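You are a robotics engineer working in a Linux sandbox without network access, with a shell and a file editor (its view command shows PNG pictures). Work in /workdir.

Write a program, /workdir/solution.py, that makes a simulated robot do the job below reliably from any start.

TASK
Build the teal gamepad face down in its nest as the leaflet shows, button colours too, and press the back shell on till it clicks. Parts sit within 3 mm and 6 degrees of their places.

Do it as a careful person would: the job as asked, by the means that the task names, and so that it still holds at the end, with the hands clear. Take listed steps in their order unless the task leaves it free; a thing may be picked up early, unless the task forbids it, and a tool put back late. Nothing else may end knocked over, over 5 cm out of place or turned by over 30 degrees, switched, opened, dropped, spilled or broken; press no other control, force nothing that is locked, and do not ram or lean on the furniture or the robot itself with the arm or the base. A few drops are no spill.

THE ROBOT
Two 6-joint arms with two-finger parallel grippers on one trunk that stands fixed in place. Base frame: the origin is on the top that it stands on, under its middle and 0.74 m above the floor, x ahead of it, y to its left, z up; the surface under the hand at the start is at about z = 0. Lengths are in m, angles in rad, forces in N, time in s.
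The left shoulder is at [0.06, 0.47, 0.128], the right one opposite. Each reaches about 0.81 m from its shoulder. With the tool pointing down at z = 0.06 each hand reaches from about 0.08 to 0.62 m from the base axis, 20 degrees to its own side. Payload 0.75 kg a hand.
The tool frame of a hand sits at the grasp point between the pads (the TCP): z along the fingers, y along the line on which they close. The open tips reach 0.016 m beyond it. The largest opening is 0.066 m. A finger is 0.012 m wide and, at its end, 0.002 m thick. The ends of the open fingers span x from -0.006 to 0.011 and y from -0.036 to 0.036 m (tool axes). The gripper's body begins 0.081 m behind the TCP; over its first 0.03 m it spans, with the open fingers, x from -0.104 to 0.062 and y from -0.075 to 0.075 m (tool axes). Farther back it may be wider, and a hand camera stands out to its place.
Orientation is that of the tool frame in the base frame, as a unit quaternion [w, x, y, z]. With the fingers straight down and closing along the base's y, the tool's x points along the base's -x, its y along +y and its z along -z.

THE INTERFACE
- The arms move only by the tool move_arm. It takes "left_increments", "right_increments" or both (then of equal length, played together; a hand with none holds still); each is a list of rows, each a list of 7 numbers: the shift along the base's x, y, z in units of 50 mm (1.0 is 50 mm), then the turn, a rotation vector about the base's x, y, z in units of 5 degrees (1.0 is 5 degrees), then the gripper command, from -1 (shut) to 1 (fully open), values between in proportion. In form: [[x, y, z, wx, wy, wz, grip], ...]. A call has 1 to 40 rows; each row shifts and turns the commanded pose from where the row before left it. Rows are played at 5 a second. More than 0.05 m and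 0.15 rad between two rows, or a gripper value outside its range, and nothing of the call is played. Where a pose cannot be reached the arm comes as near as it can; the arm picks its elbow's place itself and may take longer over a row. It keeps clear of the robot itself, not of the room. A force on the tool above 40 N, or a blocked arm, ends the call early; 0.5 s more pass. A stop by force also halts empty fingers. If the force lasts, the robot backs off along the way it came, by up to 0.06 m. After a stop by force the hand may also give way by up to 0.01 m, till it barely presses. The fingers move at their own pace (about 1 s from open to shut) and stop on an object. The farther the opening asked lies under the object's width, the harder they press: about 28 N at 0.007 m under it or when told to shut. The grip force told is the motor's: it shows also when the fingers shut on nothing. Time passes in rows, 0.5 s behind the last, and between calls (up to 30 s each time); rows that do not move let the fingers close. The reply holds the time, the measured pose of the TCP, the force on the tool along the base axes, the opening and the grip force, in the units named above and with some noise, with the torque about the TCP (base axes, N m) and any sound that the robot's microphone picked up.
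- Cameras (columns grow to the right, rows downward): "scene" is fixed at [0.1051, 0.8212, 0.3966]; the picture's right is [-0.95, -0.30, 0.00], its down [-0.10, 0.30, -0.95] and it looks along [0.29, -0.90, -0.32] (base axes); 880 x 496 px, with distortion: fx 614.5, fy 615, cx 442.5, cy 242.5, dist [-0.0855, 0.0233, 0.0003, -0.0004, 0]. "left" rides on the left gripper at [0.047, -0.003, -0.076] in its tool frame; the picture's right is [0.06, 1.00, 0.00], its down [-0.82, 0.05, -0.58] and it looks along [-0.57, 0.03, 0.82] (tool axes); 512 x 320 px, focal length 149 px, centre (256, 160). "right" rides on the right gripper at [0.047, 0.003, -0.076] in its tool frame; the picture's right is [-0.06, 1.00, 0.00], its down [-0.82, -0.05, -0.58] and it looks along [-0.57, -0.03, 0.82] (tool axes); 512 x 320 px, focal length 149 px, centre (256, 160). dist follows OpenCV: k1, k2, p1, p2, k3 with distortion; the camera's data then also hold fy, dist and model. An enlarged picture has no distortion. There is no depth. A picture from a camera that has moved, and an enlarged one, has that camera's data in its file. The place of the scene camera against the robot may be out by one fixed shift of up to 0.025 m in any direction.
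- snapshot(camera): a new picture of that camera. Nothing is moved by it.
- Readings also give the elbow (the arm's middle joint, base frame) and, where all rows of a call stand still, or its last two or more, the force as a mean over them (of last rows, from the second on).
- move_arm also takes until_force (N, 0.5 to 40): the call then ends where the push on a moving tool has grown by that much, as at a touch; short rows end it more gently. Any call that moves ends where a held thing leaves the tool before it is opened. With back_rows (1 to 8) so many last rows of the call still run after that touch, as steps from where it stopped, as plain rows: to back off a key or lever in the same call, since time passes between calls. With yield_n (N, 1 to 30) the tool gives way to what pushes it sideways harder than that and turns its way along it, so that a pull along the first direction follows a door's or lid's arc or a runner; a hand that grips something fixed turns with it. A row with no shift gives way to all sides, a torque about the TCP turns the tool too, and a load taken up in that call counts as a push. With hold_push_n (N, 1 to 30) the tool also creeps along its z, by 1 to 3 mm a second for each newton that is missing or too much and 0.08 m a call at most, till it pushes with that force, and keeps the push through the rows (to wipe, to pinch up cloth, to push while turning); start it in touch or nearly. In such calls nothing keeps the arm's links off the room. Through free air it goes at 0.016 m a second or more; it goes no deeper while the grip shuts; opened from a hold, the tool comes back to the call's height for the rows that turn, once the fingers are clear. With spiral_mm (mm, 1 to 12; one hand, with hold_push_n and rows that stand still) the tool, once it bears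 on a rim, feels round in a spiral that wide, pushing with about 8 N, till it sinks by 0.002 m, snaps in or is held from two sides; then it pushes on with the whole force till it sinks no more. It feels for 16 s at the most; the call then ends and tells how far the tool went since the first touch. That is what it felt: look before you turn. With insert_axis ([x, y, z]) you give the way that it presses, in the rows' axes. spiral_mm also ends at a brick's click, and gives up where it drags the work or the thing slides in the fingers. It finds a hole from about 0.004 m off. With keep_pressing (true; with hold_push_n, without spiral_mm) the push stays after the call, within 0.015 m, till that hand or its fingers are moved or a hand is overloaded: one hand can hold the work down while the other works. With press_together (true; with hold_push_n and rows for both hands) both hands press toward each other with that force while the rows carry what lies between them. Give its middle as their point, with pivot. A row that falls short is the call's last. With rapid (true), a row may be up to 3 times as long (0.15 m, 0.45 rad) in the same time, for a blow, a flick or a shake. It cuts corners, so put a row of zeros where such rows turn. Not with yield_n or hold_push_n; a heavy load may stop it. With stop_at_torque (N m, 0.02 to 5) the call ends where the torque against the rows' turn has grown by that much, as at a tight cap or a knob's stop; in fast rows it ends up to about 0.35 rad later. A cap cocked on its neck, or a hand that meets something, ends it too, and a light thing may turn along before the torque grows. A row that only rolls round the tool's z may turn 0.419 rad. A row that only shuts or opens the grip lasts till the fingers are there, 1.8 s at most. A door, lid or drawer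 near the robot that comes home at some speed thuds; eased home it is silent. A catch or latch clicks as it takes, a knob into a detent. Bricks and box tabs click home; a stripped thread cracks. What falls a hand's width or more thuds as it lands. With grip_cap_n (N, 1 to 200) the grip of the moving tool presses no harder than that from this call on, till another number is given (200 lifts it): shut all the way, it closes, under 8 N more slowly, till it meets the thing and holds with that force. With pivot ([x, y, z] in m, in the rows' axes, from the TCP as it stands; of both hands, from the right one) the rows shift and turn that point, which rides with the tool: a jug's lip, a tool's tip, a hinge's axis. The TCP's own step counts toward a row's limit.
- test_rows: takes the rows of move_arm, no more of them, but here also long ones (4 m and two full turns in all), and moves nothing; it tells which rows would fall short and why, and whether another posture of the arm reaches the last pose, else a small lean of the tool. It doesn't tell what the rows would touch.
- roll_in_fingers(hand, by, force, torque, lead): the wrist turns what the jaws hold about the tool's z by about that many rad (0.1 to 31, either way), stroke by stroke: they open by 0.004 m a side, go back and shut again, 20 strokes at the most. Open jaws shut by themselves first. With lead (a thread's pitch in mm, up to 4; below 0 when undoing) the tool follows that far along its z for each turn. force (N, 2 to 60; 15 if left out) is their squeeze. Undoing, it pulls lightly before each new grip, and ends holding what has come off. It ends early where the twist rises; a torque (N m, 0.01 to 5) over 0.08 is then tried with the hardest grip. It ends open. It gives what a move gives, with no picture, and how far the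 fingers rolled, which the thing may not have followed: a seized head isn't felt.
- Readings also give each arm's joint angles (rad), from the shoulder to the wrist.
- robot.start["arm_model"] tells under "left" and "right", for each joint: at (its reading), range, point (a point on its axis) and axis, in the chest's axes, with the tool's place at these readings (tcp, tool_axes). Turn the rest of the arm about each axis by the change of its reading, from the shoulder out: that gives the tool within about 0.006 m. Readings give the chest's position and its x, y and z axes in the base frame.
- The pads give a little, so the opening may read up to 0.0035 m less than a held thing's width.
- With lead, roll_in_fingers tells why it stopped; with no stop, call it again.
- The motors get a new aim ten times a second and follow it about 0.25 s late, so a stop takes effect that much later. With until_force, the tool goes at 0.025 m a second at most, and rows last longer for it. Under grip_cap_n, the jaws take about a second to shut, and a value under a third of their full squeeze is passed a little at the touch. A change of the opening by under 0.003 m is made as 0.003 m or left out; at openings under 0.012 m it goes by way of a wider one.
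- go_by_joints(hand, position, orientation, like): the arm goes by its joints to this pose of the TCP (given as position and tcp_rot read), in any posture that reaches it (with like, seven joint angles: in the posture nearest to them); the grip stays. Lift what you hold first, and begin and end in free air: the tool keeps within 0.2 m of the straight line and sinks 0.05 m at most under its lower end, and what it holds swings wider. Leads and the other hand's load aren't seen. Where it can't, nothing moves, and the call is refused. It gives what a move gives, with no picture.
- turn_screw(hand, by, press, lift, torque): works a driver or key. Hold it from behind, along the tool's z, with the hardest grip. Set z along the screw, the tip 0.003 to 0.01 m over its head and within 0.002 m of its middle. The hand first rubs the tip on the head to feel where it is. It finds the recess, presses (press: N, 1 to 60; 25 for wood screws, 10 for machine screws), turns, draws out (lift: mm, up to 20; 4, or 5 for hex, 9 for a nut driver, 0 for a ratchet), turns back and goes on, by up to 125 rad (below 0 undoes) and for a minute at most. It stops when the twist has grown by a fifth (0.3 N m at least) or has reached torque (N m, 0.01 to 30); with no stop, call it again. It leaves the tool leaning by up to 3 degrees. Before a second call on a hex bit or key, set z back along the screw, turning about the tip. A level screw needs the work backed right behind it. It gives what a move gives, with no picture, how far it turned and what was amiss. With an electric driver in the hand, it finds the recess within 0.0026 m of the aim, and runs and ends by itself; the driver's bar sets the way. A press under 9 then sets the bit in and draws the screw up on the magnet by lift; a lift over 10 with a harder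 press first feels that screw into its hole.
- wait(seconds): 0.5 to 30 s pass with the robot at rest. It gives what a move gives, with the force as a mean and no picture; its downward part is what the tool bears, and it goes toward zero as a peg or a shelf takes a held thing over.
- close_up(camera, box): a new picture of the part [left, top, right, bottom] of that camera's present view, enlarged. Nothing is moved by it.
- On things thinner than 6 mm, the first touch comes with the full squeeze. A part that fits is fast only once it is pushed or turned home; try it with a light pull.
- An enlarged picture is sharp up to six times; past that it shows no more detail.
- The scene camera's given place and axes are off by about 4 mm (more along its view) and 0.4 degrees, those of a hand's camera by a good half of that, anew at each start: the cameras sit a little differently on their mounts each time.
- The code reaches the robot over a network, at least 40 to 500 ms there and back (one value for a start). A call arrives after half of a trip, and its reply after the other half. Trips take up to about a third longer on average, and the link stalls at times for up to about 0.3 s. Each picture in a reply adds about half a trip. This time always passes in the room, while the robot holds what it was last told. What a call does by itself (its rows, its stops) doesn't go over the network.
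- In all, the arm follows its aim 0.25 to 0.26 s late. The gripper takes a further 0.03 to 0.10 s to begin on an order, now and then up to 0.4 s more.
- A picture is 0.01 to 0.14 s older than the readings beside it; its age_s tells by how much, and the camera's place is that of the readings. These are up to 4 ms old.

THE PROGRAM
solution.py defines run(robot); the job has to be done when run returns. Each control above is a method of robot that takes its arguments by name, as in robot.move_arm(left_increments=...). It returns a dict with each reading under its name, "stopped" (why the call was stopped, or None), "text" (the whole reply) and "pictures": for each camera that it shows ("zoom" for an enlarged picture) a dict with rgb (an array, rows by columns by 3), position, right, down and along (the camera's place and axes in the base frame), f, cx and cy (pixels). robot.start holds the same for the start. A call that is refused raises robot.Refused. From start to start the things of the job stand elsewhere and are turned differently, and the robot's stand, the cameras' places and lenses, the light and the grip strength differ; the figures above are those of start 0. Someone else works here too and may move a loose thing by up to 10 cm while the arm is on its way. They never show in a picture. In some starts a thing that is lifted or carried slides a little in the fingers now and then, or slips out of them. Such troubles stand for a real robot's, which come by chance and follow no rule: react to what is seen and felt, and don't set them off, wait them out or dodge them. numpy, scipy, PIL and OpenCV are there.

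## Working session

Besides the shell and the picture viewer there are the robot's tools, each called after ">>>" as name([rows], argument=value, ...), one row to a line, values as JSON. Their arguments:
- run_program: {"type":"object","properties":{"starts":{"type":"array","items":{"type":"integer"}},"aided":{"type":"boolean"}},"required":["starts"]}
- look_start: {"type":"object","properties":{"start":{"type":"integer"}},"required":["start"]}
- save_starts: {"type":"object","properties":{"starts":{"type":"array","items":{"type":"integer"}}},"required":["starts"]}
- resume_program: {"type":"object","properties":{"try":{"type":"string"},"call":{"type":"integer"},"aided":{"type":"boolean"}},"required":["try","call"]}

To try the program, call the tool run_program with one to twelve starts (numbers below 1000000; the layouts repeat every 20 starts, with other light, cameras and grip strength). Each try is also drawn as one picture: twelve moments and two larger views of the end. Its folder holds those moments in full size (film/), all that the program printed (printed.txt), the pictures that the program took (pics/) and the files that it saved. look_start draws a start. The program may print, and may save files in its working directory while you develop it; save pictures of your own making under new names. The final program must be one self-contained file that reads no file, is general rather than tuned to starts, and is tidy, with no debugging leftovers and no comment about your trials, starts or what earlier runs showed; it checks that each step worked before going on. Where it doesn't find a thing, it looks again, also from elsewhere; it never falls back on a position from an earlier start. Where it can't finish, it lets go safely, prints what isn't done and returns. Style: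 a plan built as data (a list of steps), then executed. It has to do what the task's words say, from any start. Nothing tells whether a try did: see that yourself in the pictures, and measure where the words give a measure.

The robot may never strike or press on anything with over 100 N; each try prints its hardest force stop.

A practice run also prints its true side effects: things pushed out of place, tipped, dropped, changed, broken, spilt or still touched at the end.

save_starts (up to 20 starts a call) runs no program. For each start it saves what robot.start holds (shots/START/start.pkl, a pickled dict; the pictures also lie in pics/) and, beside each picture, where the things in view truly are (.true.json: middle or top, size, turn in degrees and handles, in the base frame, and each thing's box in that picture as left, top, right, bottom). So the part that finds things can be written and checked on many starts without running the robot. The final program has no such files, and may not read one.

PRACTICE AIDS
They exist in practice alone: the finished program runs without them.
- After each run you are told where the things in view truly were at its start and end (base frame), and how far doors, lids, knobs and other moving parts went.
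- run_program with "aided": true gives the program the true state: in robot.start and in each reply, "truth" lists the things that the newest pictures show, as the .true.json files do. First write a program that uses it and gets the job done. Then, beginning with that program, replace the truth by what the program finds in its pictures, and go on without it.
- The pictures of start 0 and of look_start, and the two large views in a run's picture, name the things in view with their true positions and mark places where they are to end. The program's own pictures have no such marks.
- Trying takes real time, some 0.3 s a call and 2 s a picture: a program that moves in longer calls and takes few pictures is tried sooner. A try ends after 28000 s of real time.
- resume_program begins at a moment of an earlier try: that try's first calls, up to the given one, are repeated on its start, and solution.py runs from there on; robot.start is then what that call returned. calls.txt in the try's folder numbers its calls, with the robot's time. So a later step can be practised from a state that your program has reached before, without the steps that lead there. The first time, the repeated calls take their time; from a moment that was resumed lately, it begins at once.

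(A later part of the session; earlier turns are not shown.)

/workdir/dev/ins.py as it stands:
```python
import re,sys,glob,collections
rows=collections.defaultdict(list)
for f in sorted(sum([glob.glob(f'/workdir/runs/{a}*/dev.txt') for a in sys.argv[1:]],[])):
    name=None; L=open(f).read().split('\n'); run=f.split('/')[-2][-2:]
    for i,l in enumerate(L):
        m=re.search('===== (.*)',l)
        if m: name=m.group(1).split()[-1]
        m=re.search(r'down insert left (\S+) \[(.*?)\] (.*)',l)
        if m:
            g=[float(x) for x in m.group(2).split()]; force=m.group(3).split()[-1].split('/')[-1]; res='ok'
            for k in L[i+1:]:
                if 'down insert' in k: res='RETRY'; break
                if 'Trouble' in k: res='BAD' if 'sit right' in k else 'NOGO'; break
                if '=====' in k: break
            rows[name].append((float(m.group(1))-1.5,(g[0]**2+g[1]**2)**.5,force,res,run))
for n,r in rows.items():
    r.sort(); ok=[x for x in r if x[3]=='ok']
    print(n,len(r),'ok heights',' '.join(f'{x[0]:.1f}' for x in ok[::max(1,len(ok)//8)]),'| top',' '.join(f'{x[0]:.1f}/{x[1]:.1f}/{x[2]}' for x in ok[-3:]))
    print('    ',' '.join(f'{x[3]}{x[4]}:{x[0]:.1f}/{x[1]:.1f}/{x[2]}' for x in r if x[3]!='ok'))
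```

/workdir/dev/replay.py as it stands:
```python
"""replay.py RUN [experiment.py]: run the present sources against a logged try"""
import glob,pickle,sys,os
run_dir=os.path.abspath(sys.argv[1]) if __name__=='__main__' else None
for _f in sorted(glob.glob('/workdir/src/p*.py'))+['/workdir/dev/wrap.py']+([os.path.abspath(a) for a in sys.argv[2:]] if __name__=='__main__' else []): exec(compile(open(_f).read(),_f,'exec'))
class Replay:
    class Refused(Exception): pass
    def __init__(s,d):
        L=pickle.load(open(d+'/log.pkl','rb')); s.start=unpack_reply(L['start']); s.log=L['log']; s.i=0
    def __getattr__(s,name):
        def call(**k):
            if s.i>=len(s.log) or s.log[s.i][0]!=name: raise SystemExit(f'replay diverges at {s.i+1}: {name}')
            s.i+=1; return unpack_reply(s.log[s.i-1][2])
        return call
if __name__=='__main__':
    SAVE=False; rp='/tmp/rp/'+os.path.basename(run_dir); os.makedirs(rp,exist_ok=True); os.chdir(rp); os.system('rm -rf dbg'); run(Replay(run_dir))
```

```bash
cd /workdir; cat dev/seg.sh; grep -n "install\|Trouble" runs/024_start16/dev.txt | head -40; python3 dev/ins.py 024
```

```text
#!/bin/bash
# seg.sh RUN 'from' 'to' : compact log
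awk -v a="===== $2" -v b="===== $3" 'index($0,a){f=1} index($0,b){f=0} f' /workdir/runs/$1/dev.txt | sed 's/  */ /g' | awk '!/ down /{print substr($0,1,150); next} {n=split($0,a," "); printf "%s down %s left %s ...", a[1],a[4],a[6]; for(i=n-3;i<=n;i++) printf " %s",a[i]; print ""}'
132:[398 690s] >>> Trouble: the right arm was stopped in row 9 (right hand): the held thing left the tool.
137:[532 1046s] >>> Trouble: the main board is not to be found.
142:[673 1440s] >>> Trouble: the main board is not to be found.
147:[813 1816s] >>> Trouble: the main board is not to be found.
152:[953 2214s] >>> Trouble: the main board is not to be found.
button 50 ok heights -3.2 -2.6 -2.2 -1.9 -1.7 -1.4 -1.2 -1.0 | top -0.9/1.0/3 -0.7/0.7/11 -0.5/0.4/8
     RETRY70:2.5/0.7/13 RETRY62:2.7/0.4/10 RETRY44:2.7/0.8/11 RETRY44:3.0/1.6/13 RETRY44:3.1/0.5/12 RETRY44:3.1/0.5/12 RETRY62:3.1/1.0/13 RETRY62:3.6/1.6/9 RETRY44:3.7/1.7/12 RETRY19:3.9/1.4/10
cross 14 ok heights -1.5 -1.3 -1.3 -1.1 -1.1 -1.0 -1.0 -0.8 0.7 0.8 | top -0.8/1.1/8 0.7/0.8/15 0.8/1.0/12
     RETRY51:0.7/0.8/10 RETRY66:3.6/0.9/11 RETRY12:3.9/1.3/11 RETRY62:4.6/3.8/13
pad 28 ok heights -1.5 -1.2 -0.9 -0.9 -0.9 -0.8 -0.8 -0.7 -0.3 -0.1 | top -0.2/0.7/8 -0.1/0.8/11 0.1/0.4/10
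     RETRY62:1.2/1.9/11 RETRY12:1.6/2.8/12 RETRY12:2.2/0.6/12 RETRY12:2.2/2.0/11 NOGO12:2.3/2.9/10 RETRY12:2.4/2.0/9 RETRY12:2.4/2.1/10 RETRY57:3.9/1.7/9
motor 22 ok heights -2.2 -1.9 -1.6 -1.5 -1.3 -1.1 -1.0 -0.9 -0.8 -0.8 | top -0.8/0.4/9 -0.8/1.0/12 -0.7/0.4/9
     RETRY62:2.4/0.3/12 RETRY70:4.0/2.2/11
board 11 ok heights -2.0 -1.7 -1.6 -1.4 -1.3 -1.2 -0.9 -0.8 -0.8 | top -0.9/0.8/9 -0.8/0.5/12 -0.8/0.6/12
     RETRY62:4.1/2.6/12 RETRY62:4.3/3.2/11
battery 9 ok heights -1.0 -1.0 -1.0 -0.9 -0.8 -0.8 -0.7 -0.5 -0.5 | top -0.7/0.5/11 -0.5/0.7/14 -0.5/0.9/11
     
shell 14 ok heights -1.6 -1.2 -1.1 -1.0 -0.9 -0.9 -0.9 -0.7 0.6 | top -0.9/1.6/8 -0.7/0.8/13 0.6/1.4/10
     RETRY75:0.9/0.9/15 RETRY75:1.0/0.5/11 RETRY75:1.8/2.2/12 RETRY70:2.1/3.1/8 RETRY70:4.5/2.2/11
```

View /workdir/runs/024_start16/film.png

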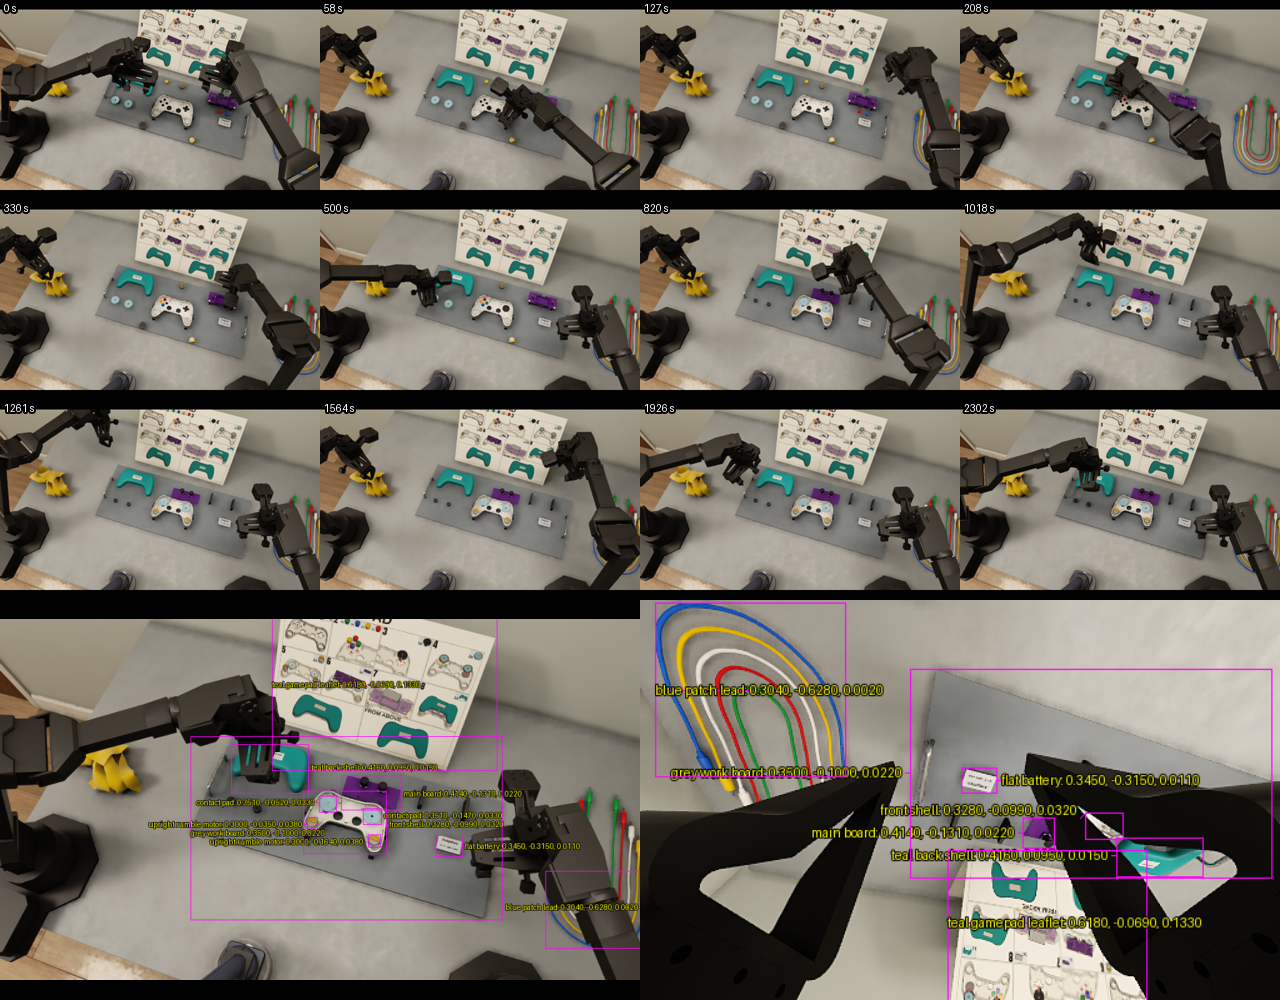

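```bash
cd /workdir; sed -n 120,160p runs/024_start16/dev.txt | cut -c1-220; cat dev/dvm.py; ls runs/024_start16/dbg | sed -n 1,400p | tr '\n' ' ' | tail -c 1500
```

```text
[367 647s]   see_shell q0.99 n169 [ 0.2  0.1  0.1 -0.   0.1 -0.1] 
[368 647s]   measure_load q0.80 n181 [-0.4 -0.2  0.1  0.1 -0.1  1.3] 
[380 662s]   down insert left 0.0 [ 0.5  0.3 -0.3  0.  -0.1  0. ] 16.1/1.2/3 11.0/0.2/2 10.2/1.1/3 10.2/0.8/-1 9.0/1.3/4 8.8/1.4/0 8.8/0.3/-0 4.8/0.5/4 1.5/0.3/4 1.0/0.1/9 0.0/0.3/10
[384 668s]   see_shell q1.00 n250 [-0.4  0.1 -0.2  0.1  0.2  0. ] 
[385 668s]   check q0.83 n195 [-0.1 -0.   0.4 -0.1  0.1  0.8] across 0.2 along -0.4
[385 668s] ===== main board
[387 671s] located [ 438.  -280.    31.7] tilt 0.1 yaw 0.7 s0.86
[387 671s] plan right final c0.7 w54.8 o66.0 pick az 1 lean 0 put az 1 lean -0 q3 1.46
[390 677s]   approach q0.94 n233 [ 0.   0.2 -0.1  0.1  0.3  0. ] 
[394 682s]   down pick left 0.6 [ 0.   0.1  0.6 -0.1  0.2  0.1] 12.0/1.2/4 5.7/0.5/4 1.0/0.3/3 0.6/0.1/3
[396 684s]   grip 53.4
[398 690s] STOPPED stopped in row 9 (right hand): the held thing left the tool; the commanded pose is now the measured one
[398 690s] >>> Trouble: the right arm was stopped in row 9 (right hand): the held thing left the tool.
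[399 691s]   grip 0.0
[401 693s]   see_shell q0.99 n266 [ 0.1  0.1 -0.2  0.   0.   0. ] 
[401 693s] ===== main board
[439 812s] not confirmed [ 419. -126.   -0.]
[532 1046s] >>> Trouble: the main board is not to be found.
[535 1054s]   see_shell q0.98 n261 [ 0.2 -0.1  0.  -0.   0.  -0. ] 
[535 1054s] ===== main board
[573 1202s] not confirmed [463. -58.  25.]
[673 1440s] not confirmed [ 419. -126.    1.]
[673 1440s] >>> Trouble: the main board is not to be found.
[675 1448s]   see_shell q1.00 n250 [-0.3  0.2  0.1 -0.  -0.  -0. ] 
[675 1448s] ===== main board
[763 1682s] not confirmed [ 425. -133.   29.]
[813 1816s] not confirmed [ 419. -126.    1.]
[813 1816s] >>> Trouble: the main board is not to be found.
[815 1830s]   see_shell q0.97 n258 [ 0.3  0.1  0.3 -0.1 -0.1  0.1] 
[815 1830s] ===== main board
[903 2078s] not confirmed [ 426. -128.   26.]
[953 2214s] not confirmed [ 419. -126.    1.]
[953 2214s] >>> Trouble: the main board is not to be found.
[955 2223s]   see_shell q0.99 n266 [-0.5 -0.3  0.2 -0.1 -0.  -0. ] 
[955 2223s] ===== main board
[977 2302s] >>> sim 2302 real 3142 cpu 783
"""dvm.py COLS RUN:call[_k] ... raw with prefix r"""
from lv import *
from replay import _print
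ims=[]
for a in sys.argv[2:]:
    run,c=a.split(':'); run=run if '_' in run else [d for d in sorted(os.listdir('/workdir/runs')) if d.endswith('start'+run)][-1]
    raw=c[0]=='r'; c=c.lstrip('r'); c,k=(c.split('_')+['0'])[:2]; c=int(c)
    f=f'/workdir/runs/{run}/dbg/{c:04d}_{k}.jpg'
    if os.path.exists(f) and not raw: ims.append(cv2.imread(f))
    elif c in looks(run): B,v=state(run,c); ims.append(draw(v,[],text=str(c)))
    else: _print('no',c)
sheet(ims,int(sys.argv[1]))
jpg 0575_0.jpg 0575_1.jpg 0577_0.jpg 0577_1.jpg 0577_2.jpg 0579_0.jpg 0579_1.jpg 0579_2.jpg 0581_0.jpg 0583_0.jpg 0585_0.jpg 0585_1.jpg 0587_0.jpg 0587_1.jpg 0589_0.jpg 0589_1.jpg 0592_0.jpg 0592_1.jpg 0594_0.jpg 0594_1.jpg 0596_0.jpg 0601_0.jpg 0603_0.jpg 0603_1.jpg 0605_0.jpg 0605_1.jpg 0607_0.jpg 0607_1.jpg 0609_0.jpg 0611_0.jpg 0611_1.jpg 0613_0.jpg 0613_1.jpg 0615_0.jpg 0617_0.jpg 0619_0.jpg 0621_0.jpg 0623_0.jpg 0625_0.jpg 0625_1.jpg 0625_2.jpg 0627_0.jpg 0627_1.jpg 0629_0.jpg 0631_0.jpg 0633_0.jpg 0633_1.jpg 0635_0.jpg 0637_0.jpg 0639_0.jpg 0641_0.jpg 0643_0.jpg 0645_0.jpg 0650_0.jpg 0650_1.jpg 0652_0.jpg 0652_1.jpg 0654_0.jpg 0656_0.jpg 0658_0.jpg 0658_1.jpg 0660_0.jpg 0660_1.jpg 0669_0.jpg 0671_0.jpg 0673_0.jpg 0675_0.jpg 0677_0.jpg 0677_1.jpg 0677_2.jpg 0679_0.jpg 0681_0.jpg 0683_0.jpg 0683_1.jpg 0685_0.jpg 0685_1.jpg 0687_0.jpg 0687_1.jpg 0689_0.jpg 0691_0.jpg 0691_1.jpg 0693_0.jpg 0695_0.jpg 0697_0.jpg 0697_1.jpg 0697_2.jpg 0700_0.jpg 0700_1.jpg 0700_2.jpg 0702_0.jpg 0702_1.jpg 0704_0.jpg 0704_1.jpg 0706_0.jpg 0706_1.jpg 0709_0.jpg 0709_1.jpg 0711_0.jpg 0711_1.jpg 0713_0.jpg 0715_0.jpg 0715_1.jpg 0717_0.jpg 0717_1.jpg 0719_0.jpg 0721_0.jpg 0723_0.jpg 0725_0.jpg 0727_0.jpg 0729_0.jpg 0729_1.jpg 0731_0.jpg 0733_0.jpg 0735_0.jpg 0735_1.jpg 0737_0.jpg 0737_1.jpg 0737_2.jpg 0739_0.jpg 0739_1.jpg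 0739_2.jpg 0741_0.jpg 0741_1.jpg 0743_0.jpg 0743_1.jpg 0745_0.jpg 0745_1.jpg 0754_0.jpg 0754_1.jpg 0756_0.jpg 0756_1.jpg 0758_0.jpg 0760_0.jpg 0763_0.jpg 0765_0.jpg 0765_1.jpg 
```

```bash
cd /workdir; cat src/p6_bench.py; cat src/p2_models.py
```

```text
# -------------------------------------------------------------------------------- bench

SURE, DOUBTFUL = 0.7, 0.5       # scores of a fit


class Bench:
    """What is known of the things on the bench, and how to find them in a view."""

    def __init__(self):
        self.shell_model, self.leaflet_model = front_shell_model(), leaflet_model()
        self.shell_fittings, self.board_fittings, self.stand = shell_fittings(), board_fittings(), leaflet_stand()
        self.pole = [prism(circle(60, corners=12), 0, 600)]
        self.shell = None           # the pose of the front shell and its work board
        self.leaflet = None
        self.parts = gamepad_parts()

    def things(self, without=None):
        """(solids, pose) of everything whose place is known."""
        things = [(self.pole, np.eye(4)), (self.shell_model.solids + self.shell_fittings + self.board_fittings, self.shell)]
        if self.leaflet is not None:
            things.append((self.stand, self.leaflet))
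        return things + [self.body_of(part) for part in self.parts.values() if part is not without and part.pose is not None]

    def body_of(self, part):
        return part.model.solids, self.shell @ part.seat if part.seated else part.pose

    def nest(self):
        """The fixed things that stand high enough to hide a part."""
        tall = [solid for solid in self.board_fittings if solid.points[:, 2].max() > FLOOR]
        return [(self.shell_model.solids + self.shell_fittings + tall, self.shell)]

    def terrain(self, without=None, layer=0):
        """The heights of the things; a layer stands for what may lie about unseen."""
        if self.shell is None:
            return Terrain([(self.pole + [prism(rectangle(400, 600, (400, 0)), 0, 90)], np.eye(4))])
        things = self.things(without)
        if self.leaflet is None:
            things.append(([Solid(np.vstack([grid((135, 400), (-350, 350)), grid((235, 400), (-350, 350), 270)]))], self.shell))
        return Terrain(things, layer)

    def ground(self, point):
        """The height of the flat top under a point."""
        tops = [solid for solid in self.board_fittings + self.shell_model.solids if solid.points[:, 2].max() <= FLOOR]
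        spans = [solid.span(apply(inv(self.shell), point * (X + Y)), Z) for solid in tops]
        return max([0] + [leave for enter, leave in spans if enter < leave])

    def slopes(self, point, radius):
        """How a thing of this size may be tipped there: not at all, or outward over the work board's edge."""
        yield np.eye(4)
        local = apply(inv(self.shell), point)[:2]
        beyond = abs(local) - BOARD_HALF
        if abs(beyond.max()) < radius + 3:
            outward = self.shell[:3, beyond.argmax()] * np.sign(local[beyond.argmax()])
            yield turned(np.cross(Z, outward), min(26, 390 / radius))

    def spot_shell(self, view):
        """The best fit of the front shell anywhere in a view."""
        def guesses_at(pixel):
            return [(0, resting(self.shell_model, lying(0, range(0, 360, 6)), view.point_at(pixel, FLOOR) - 3 * Z))]

        return best_of(detect(self.shell_model, view, guesses_at, (20, 20, 20), 5))

    def closed(self):
        """Whether the back shell lies on the front shell and hides it."""
        lid = self.parts["back shell"].pose
        return lid is not None and norm(gap(lid, self.shell)[:2]) < 60

    def shell_view(self, view, load=()):
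        """The view with all that may hide the front shell's edges."""
        seated = [self.body_of(part) for part in self.parts.values() if part.seated]
        return view.among([(self.shell_fittings, self.shell), *seated, *load])

    def part_view(self, view, part):
        """The view with all that may hide this part."""
        others = [other for other in self.parts.values() if other.pose is not None and other is not part]
        return view.among(self.nest() + [self.body_of(other) for other in others if other.seated or other.model.radius > 50])

    def spot_leaflet(self, view):
        """The best fit of the leaflet in a view, standing behind the work board and facing it."""
        upright = self.shell @ LEAFLET_LEAN
        spot = apply(upright, self.leaflet_model.spot)

        def guesses_at(pixel):
            place = view.point_at(pixel, spot[2])
            return [(0, [pose_of(place - spot) @ upright])] if apply(inv(self.shell), place)[0] > 150 else []

        return best_of(detect(self.leaflet_model, view, guesses_at, (15, 15, 3), (0.7, 1, 4)))

    def read_colours(self, view):
        """Which colour the leaflet shows at each button hole; None if that can't be made out."""
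        shifts = grid(np.arange(-12, 13), np.arange(-12, 13))
        seen = {}
        for colour in BUTTON_COLOURS:
            likeness = view.likeness(self.parts[f"{colour} button"].model)
            likeness = cv2.GaussianBlur(likeness, (0, 0), 1.5 * view.scale_at(apply(self.leaflet, DIAMOND)))
            for hole, spot in DIAMOND_SPOTS.items():
                pixels = view.project(apply(self.leaflet, DIAMOND + shifts + (*spot, 0)))
                seen[hole, colour] = view.sample(pixels[None], image=likeness)[0]
        ranked = sorted((np.min([seen[pair] for pair in zip(DIAMOND_SPOTS, order)], axis=0).max(), order)
                        for order in permutations(BUTTON_COLOURS))
        (second, _), (best, order) = ranked[-2:]
        return dict(zip(DIAMOND_SPOTS, order)) if best > 0.2 and best > second + 0.5 else None

    def spot(self, part, view):
        """Fits of a part's model in a view, the best first."""
        model = part.model
        taken = [self.body_of(other) for other in self.parts.values() if other.seated and other.model is model]
        taken += [(self.stand, self.leaflet)] if self.leaflet is not None else []

        def grounds(pixel, height):
            """The heights on which the part might stand, if its coloured middle is that much above them."""
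            for top in {self.ground(view.point_at(pixel, height + top)) for top in (BOARD_TOP, PEDESTAL_TOP, FLOOR)}:
                if abs(self.ground(view.point_at(pixel, height + top)) - top) < 7:
                    yield top
            seat = apply(self.shell @ part.seat, model.points[:, 2].min() * Z)
            for top in seat[2] + np.array([0, 0.5, 1]) * part.entry:
                if norm((view.point_at(pixel, height + top) - seat)[:2]) < 8 + model.radius / 2:
                    yield top

        def guesses_at(pixel):
            place = view.point_at(pixel, BOARD_TOP + model.spot[2] - model.points[:, 2].min())
            if place[0] < 50 or abs(apply(inv(self.shell), place)[1]) > 420 or view.blocked(place[None], taken)[0]:
                return
            for (handicap, turns), slope in product(part.rests, self.slopes(place, model.radius)):
                poses = resting(model, slope @ turns, np.zeros(3))
                spots = poses[:, :3, :3] @ model.spot + poses[:, :3, 3]
                height = spots[:, 2].mean()
                for top in [0] if tilt_of(slope) else grounds(pixel, height):
                    yield handicap, pose_of((view.point_at(pixel, height + top) - spots) * (X + Y) + top * Z) @ poses

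        view = self.part_view(view, part)
        return detect(model, view, guesses_at, (8, 8, max(3, model.radius / 8)), (8, 8, 12), min(20, 330 / model.radius))

    def kinds(self):
        """One loose part of each model."""
        return {part.model: part for part in self.parts.values() if not part.seated}.values()

    def identify(self, part, view):
        """The part's fit about where it is thought to be; it scores nothing if a rival fits there better."""
        def best_near(candidate, place, reach):
            fits = [fit for fit in self.spot(candidate, view) if norm(apply(fit.pose, candidate.model.middle) - place) < reach]
            return (fits or [Fit(part.pose)])[0]

        model = part.model
        fit = best_near(part, apply(part.pose, model.middle), 15 + model.radius)
        rivals = [other for other in self.kinds() if other.model is not model and other.model.radius + model.radius < 36]
        if any(best_near(rival, apply(fit.pose, model.middle), 12).score > fit.score + 0.02 for rival in rivals):
            return Fit(part.pose)
        pose = settled(model, fit, self.part_view(view, part)).pose
        return replace(fit, pose=spun_like(pose, part.pose) if part.lifted else view.right_way_round(model, pose))

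    def note(self, part, fit):
        """Take a fit as the place of the part or its twin, unless something was seen better."""
        middle = apply(fit.pose, part.model.middle)

        def covers(other):
            return norm(apply(other.pose, other.model.middle) - middle) < 0.6 * min(other.model.radius, 30)

        loose = [other for other in self.parts.values() if not other.seated]
        there = [other for other in loose if other.pose is not None and covers(other)]
        twins = [other for other in loose if other.model is part.model]
        owner = min(twins, key=lambda twin: (twin not in there, twin.score))
        if all(fit.score > other.score for other in there + [owner]):
            for other in there:
                other.lose(middle)
            owner.pose, owner.score = fit.pose, fit.score

    def scan(self, view):
        """Note every loose part that the view shows."""
        for part in self.kinds():
            for fit in self.spot(part, view):
                if fit.score > DOUBTFUL:
                    self.note(part, fit)

    def sort_twins(self):
        """Of two like parts, let the one that lies farther left be the one for the left seat."""
        for part, twin in permutations(self.parts.values(), 2):
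            if twin.model is part.model and part.pose is not None and twin.pose is not None:
                if (twin.pose[1, 3] - part.pose[1, 3]) * (part.seat[1, 3] - twin.seat[1, 3]) > 0:
                    (part.pose, part.score), (twin.pose, twin.score) = (twin.pose, twin.score), (part.pose, part.score)


# ------------------------------------------------------------------------------- models

@dataclass(eq=False)
class Model:
    """The shape and looks of a thing, with its origin in the middle of its underside."""
    solids: list
    edges: np.ndarray
    colour: object = None       # (hue, hue tolerance, least saturation), "dark" or "light"
    bold_print: object = None   # points on the print that tells the ends of a symmetric thing apart

    def __post_init__(self):
        self.points = np.vstack([solid.points for solid in self.solids])
        self.middle = (self.points.min(0) + self.points.max(0)) / 2
        self.radius = np.linalg.norm(self.points - self.middle, axis=1).max()
        self.surface = np.vstack([self.points, self.edges["at"][::4]])
        self.footing = np.vstack([self.middle + (self.points[::len(self.points) // 40 + 1] - self.middle) * k for k in (0.3, 0.65, 1)])
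        tinted = np.vstack([solid.points for solid in self.solids if solid.coloured])
        self.spot = (tinted.min(0) + tinted.max(0)) / 2     # the middle of the coloured pieces
        self.area = ConvexHull(tinted[:, :2]).volume

    def corners(self, pose, spare):
        """Points around the thing, for framing a picture."""
        low, high = self.points.min(0) - spare * (X + Y), self.points.max(0) + spare * (X + Y)
        return apply(pose, np.vstack([grid((low[0], high[0]), (low[1], high[1]), z) for z in (low[2], high[2])]))


BOARD_HALF = np.array([130.0, 310.0])
BOARD_TOP, PEDESTAL_TOP, STAND_TOP = 6.0, 14.0, 32.0
FLOOR, RIM, PCB_SEAT, TAB_TOP = 27.0, 35.0, 36.0, 44.0
LID_SEAT = 36.5                             # where the back shell rests until it is pressed home
PCB_THICK, FRAME_TOP, STICK_LENGTH, STEM_LENGTH = 1.6, 5.55, 25.0, 9.0
LABEL = np.array([-7.0, 0.0, 17.55])        # the middle of the label on the back shell
CLUSTER, CROSS_HOLE = np.array([0.0, 48.0]), np.array([0.0, -48.0])
BUTTON_HOLES = {"far": (13, 48), "left": (0, 61), "near": (-13, 48), "right": (0, 35)}
CUPS = [(-51, 65), (-51, -65)]
HALF_OUTLINE = np.array([
    (24.11, 0), (24.16, 11.57), (24.65, 24.49), (26.72, 34.36), (28.64, 45.34), (26.87, 56.14),
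    (22.04, 64.51), (13.03, 71.19), (-0.87, 76.2), (-14.76, 78.94), (-32.63, 81.66), (-50.55, 82.71),
    (-61.41, 81.74), (-68.88, 78.06), (-74.04, 68.67), (-70.37, 59.32), (-62.05, 52.3), (-51.92, 46.98),
    (-42.18, 41.08), (-35.6, 33.44), (-34.3, 22.49), (-33.99, 10.58), (-34.17, 0)])
BUTTON_COLOURS = {"red": ((200, 25, 25), (0, 14, 0.55)), "yellow": ((230, 180, 10), (47, 12, 0.6)),
                  "green": ((25, 160, 65), (138, 20, 0.5)), "blue": ((20, 80, 200), (219, 16, 0.55))}
TEAL = (177, 14, 0.45)


def gamepad_outline(corners):
    loop = np.vstack([HALF_OUTLINE, HALF_OUTLINE[-2:0:-1] * [1, -1], HALF_OUTLINE[:1]])
    length = np.r_[0, np.cumsum(np.linalg.norm(np.diff(loop, axis=0), axis=1))]
    return CubicSpline(length, loop, bc_type="periodic")(np.arange(corners) * length[-1] / corners)


def gamepad_pieces(levels):
    """A body with the gamepad's outline, as a waist and two handles of three pieces each."""
    outline = gamepad_outline(160)
    rings = rings_of(outline, [(inset + 0.4, z) for inset, z in levels])
    x, y = outline.T
    regions = [abs(y) < 25]
    for out in (y, -y):
        regions += [(out > 21) & (out < 38), (out > 34) & (x > -43), (out > 34) & (x < -38)]
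    return [Solid(rings[:, region]) for region in regions]


def front_shell_model():
    """The front shell; its frame is also the work board's, with z = 0 on the bench."""
    holes = [circle(5.6, centre, 24) for centre in BUTTON_HOLES.values()]
    holes += [circle(10.2, (-17, y), 32) for y in (20, -20)] + [plus_sign(13.27, 4.77, CROSS_HOLE)]
    edges = [marking(hole[::-1], FLOOR, LIGHT, 2) for hole in holes]
    edges.append(marking(gamepad_outline(220), RIM, LIGHT, 3))
    return Model(gamepad_pieces([(0, FLOOR - 3), (0, FLOOR)]), np.concatenate(edges), "light")


def shell_fittings():
    """What stands on the front shell's floor, and the nest around it."""
    def wall(outline, thickness, top):
        rings = rings_of(outline, [(0, FLOOR), (thickness, FLOOR), (0, top), (thickness, top)])
        return [Solid(rings[:, [k - 1, k]]) for k in range(len(outline))]

    solids = wall(gamepad_outline(56), 2.2, RIM) + [prism(circle(2, CLUSTER, 8), FLOOR, 35.5),
                                                   prism(circle(3, (-25.5, 0), 8), FLOOR, PCB_SEAT)]
    for side in (1, -1):
        solids += wall(circle(13.5, (-51, 65 * side), 12), 1.8, 33)
        solids += [prism(circle(3.5, (13, 24 * side), 8), FLOOR, PCB_SEAT),
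                   prism(circle(2, (13, 24 * side), 8), PCB_SEAT, 43)]
        for half, (x, y), low, high in [((1, 4), (25, 43), FLOOR, TAB_TOP), ((4, 1.5), (-21, 76), FLOOR, TAB_TOP),
                                        ((3.5, 2.5), (-44.5, 46), FLOOR, TAB_TOP), ((3, 6), (32, 45), 0, 33),
                                        ((8, 3.5), (-24, 84), 0, 33), ((3, 5.5), (-78, 68), 0, 33)]:
            solids.append(prism(rectangle(*half, (x, y * side)), low, high))
    return solids


def board_fittings():
    """The work board with its handles, the pads' pedestals and the main board's stands."""
    solids = [prism(rectangle(*BOARD_HALF), 0, BOARD_TOP)]
    solids += [prism(rectangle(54, 5, (0, y)), BOARD_TOP, 44) for y in (300, -300)]
    solids += [prism(circle(12, (-45, y), 12), BOARD_TOP, PEDESTAL_TOP) for y in (190, 250)]
    solids += [prism(rectangle(23, 4, (80, y)), BOARD_TOP, STAND_TOP) for y in (-140, -230)]
    return solids


def button_model(name):
    rgb, colour = BUTTON_COLOURS[name]
    levels = [(2.6, 0), (1.52, 1.2), (1.52, 9), (0.06, 9), (0.06, 13)]
    solids = [Solid(rings_of(circle(7, corners=24), part)) for part in (levels[:3], levels[3:])]
    return Model(solids, edges_of(circle(7), levels, colour_key(rgb), ridges=[4], spacing=0.8), colour)


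def cross_model(lifted):
    """A disc on four arms; the arms stand out from their shadow only once it is lifted."""
    solids = [prism(circle(15, corners=24), 9, 13), prism(rectangle(12.75, 4.25), 0, 9),
              prism(rectangle(4.25, 12.75), 0, 9), prism(circle(2, corners=12), 13, 17)]
    nub = edges_of(circle(2, corners=20), [(0, 13), (0, 16)], LIGHT, signed=False, spacing=0.6)
    edges = [edges_of(circle(15, corners=72), [(0, 9), (0, 13)], LIGHT, ridges=[1], signed=False), nub[nub["at"][:, 2] < 16]]
    if lifted:
        edges.append(edges_of(plus_sign(12.73, 4.23), [(0, 0.3), (0, 9)], -LIGHT, spacing=0.5))
    return Model(solids, np.concatenate(edges), "dark")


def pad_model():
    key = colour_key((140, 190, 215)) + LIGHT / 2
    edges = [edges_of(circle(17.5, corners=72), [(0, 0), (0, 3)], key, ridges=[1]),
             marking(circle(2.5, corners=20)[::-1], 3.1, key)]
    return Model([prism(circle(17.5, corners=24), 0, 3)], np.concatenate(edges), (196, 12, 0.17))


def motor_model():
    """A steel can under a brass weight that lies toward x."""
    key = colour_key((190, 140, 30))
    angle = np.radians(np.linspace(-103.5, 103.5, 21))
    weight = 8.8 * np.c_[np.cos(angle), np.sin(angle)]
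    can = [(1, 0), (0, 1), (0, 15), (1, 16)]
    edges = [edges_of(circle(11, corners=48), can, LIGHT, ridges=[0, 2, 3], signed=False),
             edges_of(weight, [(0, 16.6), (0, 20.8)], key, ridges=[1], spacing=0.9),
             marking(circle(1.1, corners=10)[::-1], 21.1, key)]
    solids = [Solid(rings_of(circle(11, corners=24), can), False), prism(weight, 16.6, 20.8)]
    return Model(solids, np.concatenate(edges), (41, 14, 0.5))


def main_board_model():
    """The main board, with z = 0 on its underside; the thumbsticks hang below."""
    key = colour_key((105, 30, 135))
    plate, frame = rectangle(24, 60), rectangle(17.4, 27.4, (-4.5, 0))
    edges = [edges_of(plate, [(0, 0), (0, PCB_THICK)], key, spacing=2.5),
             edges_of(frame, [(0, PCB_THICK), (0, FRAME_TOP)], -key, spacing=2.5)]
    solids = [prism(plate, 0, PCB_THICK)]
    walls = rings_of(frame, [(0, PCB_THICK), (2, PCB_THICK), (0, FRAME_TOP), (0.7, FRAME_TOP)])
    solids += [Solid(walls[:, [k - 1, k]], False) for k in range(4)]
    for side in (1, -1):
        edges += [marking(circle(2.2, (19, 24 * side), 10)[::-1], PCB_THICK, key),
                  marking(rectangle(5, 5, (-4, 41 * side))[::-1], PCB_THICK + 0.5, key, 2.5)]
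        solids += [prism(rectangle(2.5, 3.5, (-19.5, 54 * side)), PCB_THICK, 5, False),
                   prism(rectangle(5, 5, (-4, 41 * side)), PCB_THICK, PCB_THICK + 0.5, False),
                   prism(rectangle(8, 8, (-11, 20 * side)), -7, 0, False),
                   prism(circle(8.5, (-11, 20 * side), 12), -STICK_LENGTH, -21, False),
                   prism(circle(4, (-11, 20 * side), 8), -21, -7, False)]
    solids.append(prism(rectangle(3.5, 5, (21, 0)), PCB_THICK, 4.8, False))
    return Model(solids, np.concatenate(edges), (282, 22, 0.4))


def battery_model():
    """Only its top looks light; the sides mirror the bench. The maker's name lies toward x."""
    outline = rectangle(14.8, 24.75)
    edges = edges_of(outline, [(0, 0.8), (0, 8.5)], LIGHT, ridges=[1], signed=False)
    name = grid(np.linspace(4, 10, 13), np.linspace(-16, 16, 65), 9).reshape(13, 65, 3)
    return Model([prism(rectangle(15, 25), 0, 8.2, False), prism(outline, 8.2, 9)], edges, "light", name)


def back_shell_model():
    key = colour_key((10, 150, 145))
    profile = [(0.4, 0), (0.4, 7), (1.5, 11.4), (3.4, 14.5), (6.6, 17.1), (10.5, 18)]
    edges = [edges_of(gamepad_outline(160), profile, key, spacing=4),
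             marking(rectangle(9.47, 20.57, LABEL[:2])[::-1], LABEL[2], key, 2)]
    return Model(gamepad_pieces(profile), np.concatenate(edges), TEAL)


LEAFLET_LEAN = turned(Y, -62)
DIAMOND = np.array([230.0, 51.0, 0.0])      # the middle of the four buttons in the second panel
DIAMOND_SPOTS = {"far": (8, -2), "left": (1.1, 9.9), "near": (-7.5, 1.5), "right": (-1.5, -9.5)}


def leaflet_model():
    """The sheet, with x up along it from the middle of its foot, known by its view from above."""
    drawing = pose_of((64, -101, 0)) @ np.diag([0.667, 0.667, 1, 1])
    edges = [marking(0.667 * gamepad_outline(120) + drawing[:2, 3], 0, -LIGHT, 3),
             marking(rectangle(150, 210, (150, 0)), 0, LIGHT, 12)]
    return Model([Solid(apply(drawing, solid.points)) for solid in gamepad_pieces([(0, -1), (0, 0)])],
                 np.concatenate(edges), (172, 16, 0.45))


def leaflet_stand():
    return [Solid(np.vstack([grid((0, 300), (-210, 210), -0.5), grid((91,), (-210, 210), -170)]))]


def finger_points(opening, side, backs):
    """Corners of one finger at these distances from its tip, in the hand's frame.

    That frame has the tool's axes, and its origin midway between the very tips.
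    """
    return np.array([[(x, side * (opening / 2 + y), -back) for x, y in
                      [(4.6 + 0.215 * back, 0.085 * back), (4.6 + 0.215 * back, 1.8 + 0.41 * back),
                       (-4.6 - 0.335 * back, 1.8 + 0.5 * back), (-4.6 - 0.335 * back, 0.085 * back)]]
                     for back in backs])


@lru_cache(None)
def fingers_model(opening):
    """Both fingers, with the edges near their tips that stand out against the bench."""
    samples, solids = [], []
    for side in (1, -1):
        tip, low, high, root = finger_points(opening, side, (0, 22, 35, 88))
        solids += [Solid([tip, root]), prism(rectangle(22, 24, (-7, side * (opening / 2 + 38))), -80, -46)]
        for start, end in [(tip[3], tip[0]), (tip[1], low[1]), (high[3], tip[3])]:
            samples += [(start + (end - start) * k, -side * unit(end - start), X - Z, -X + Z, -LIGHT, True, False)
                        for k in np.linspace(0.12, 0.88, 16)]
    return Model(solids, np.array(samples, EDGE))
```

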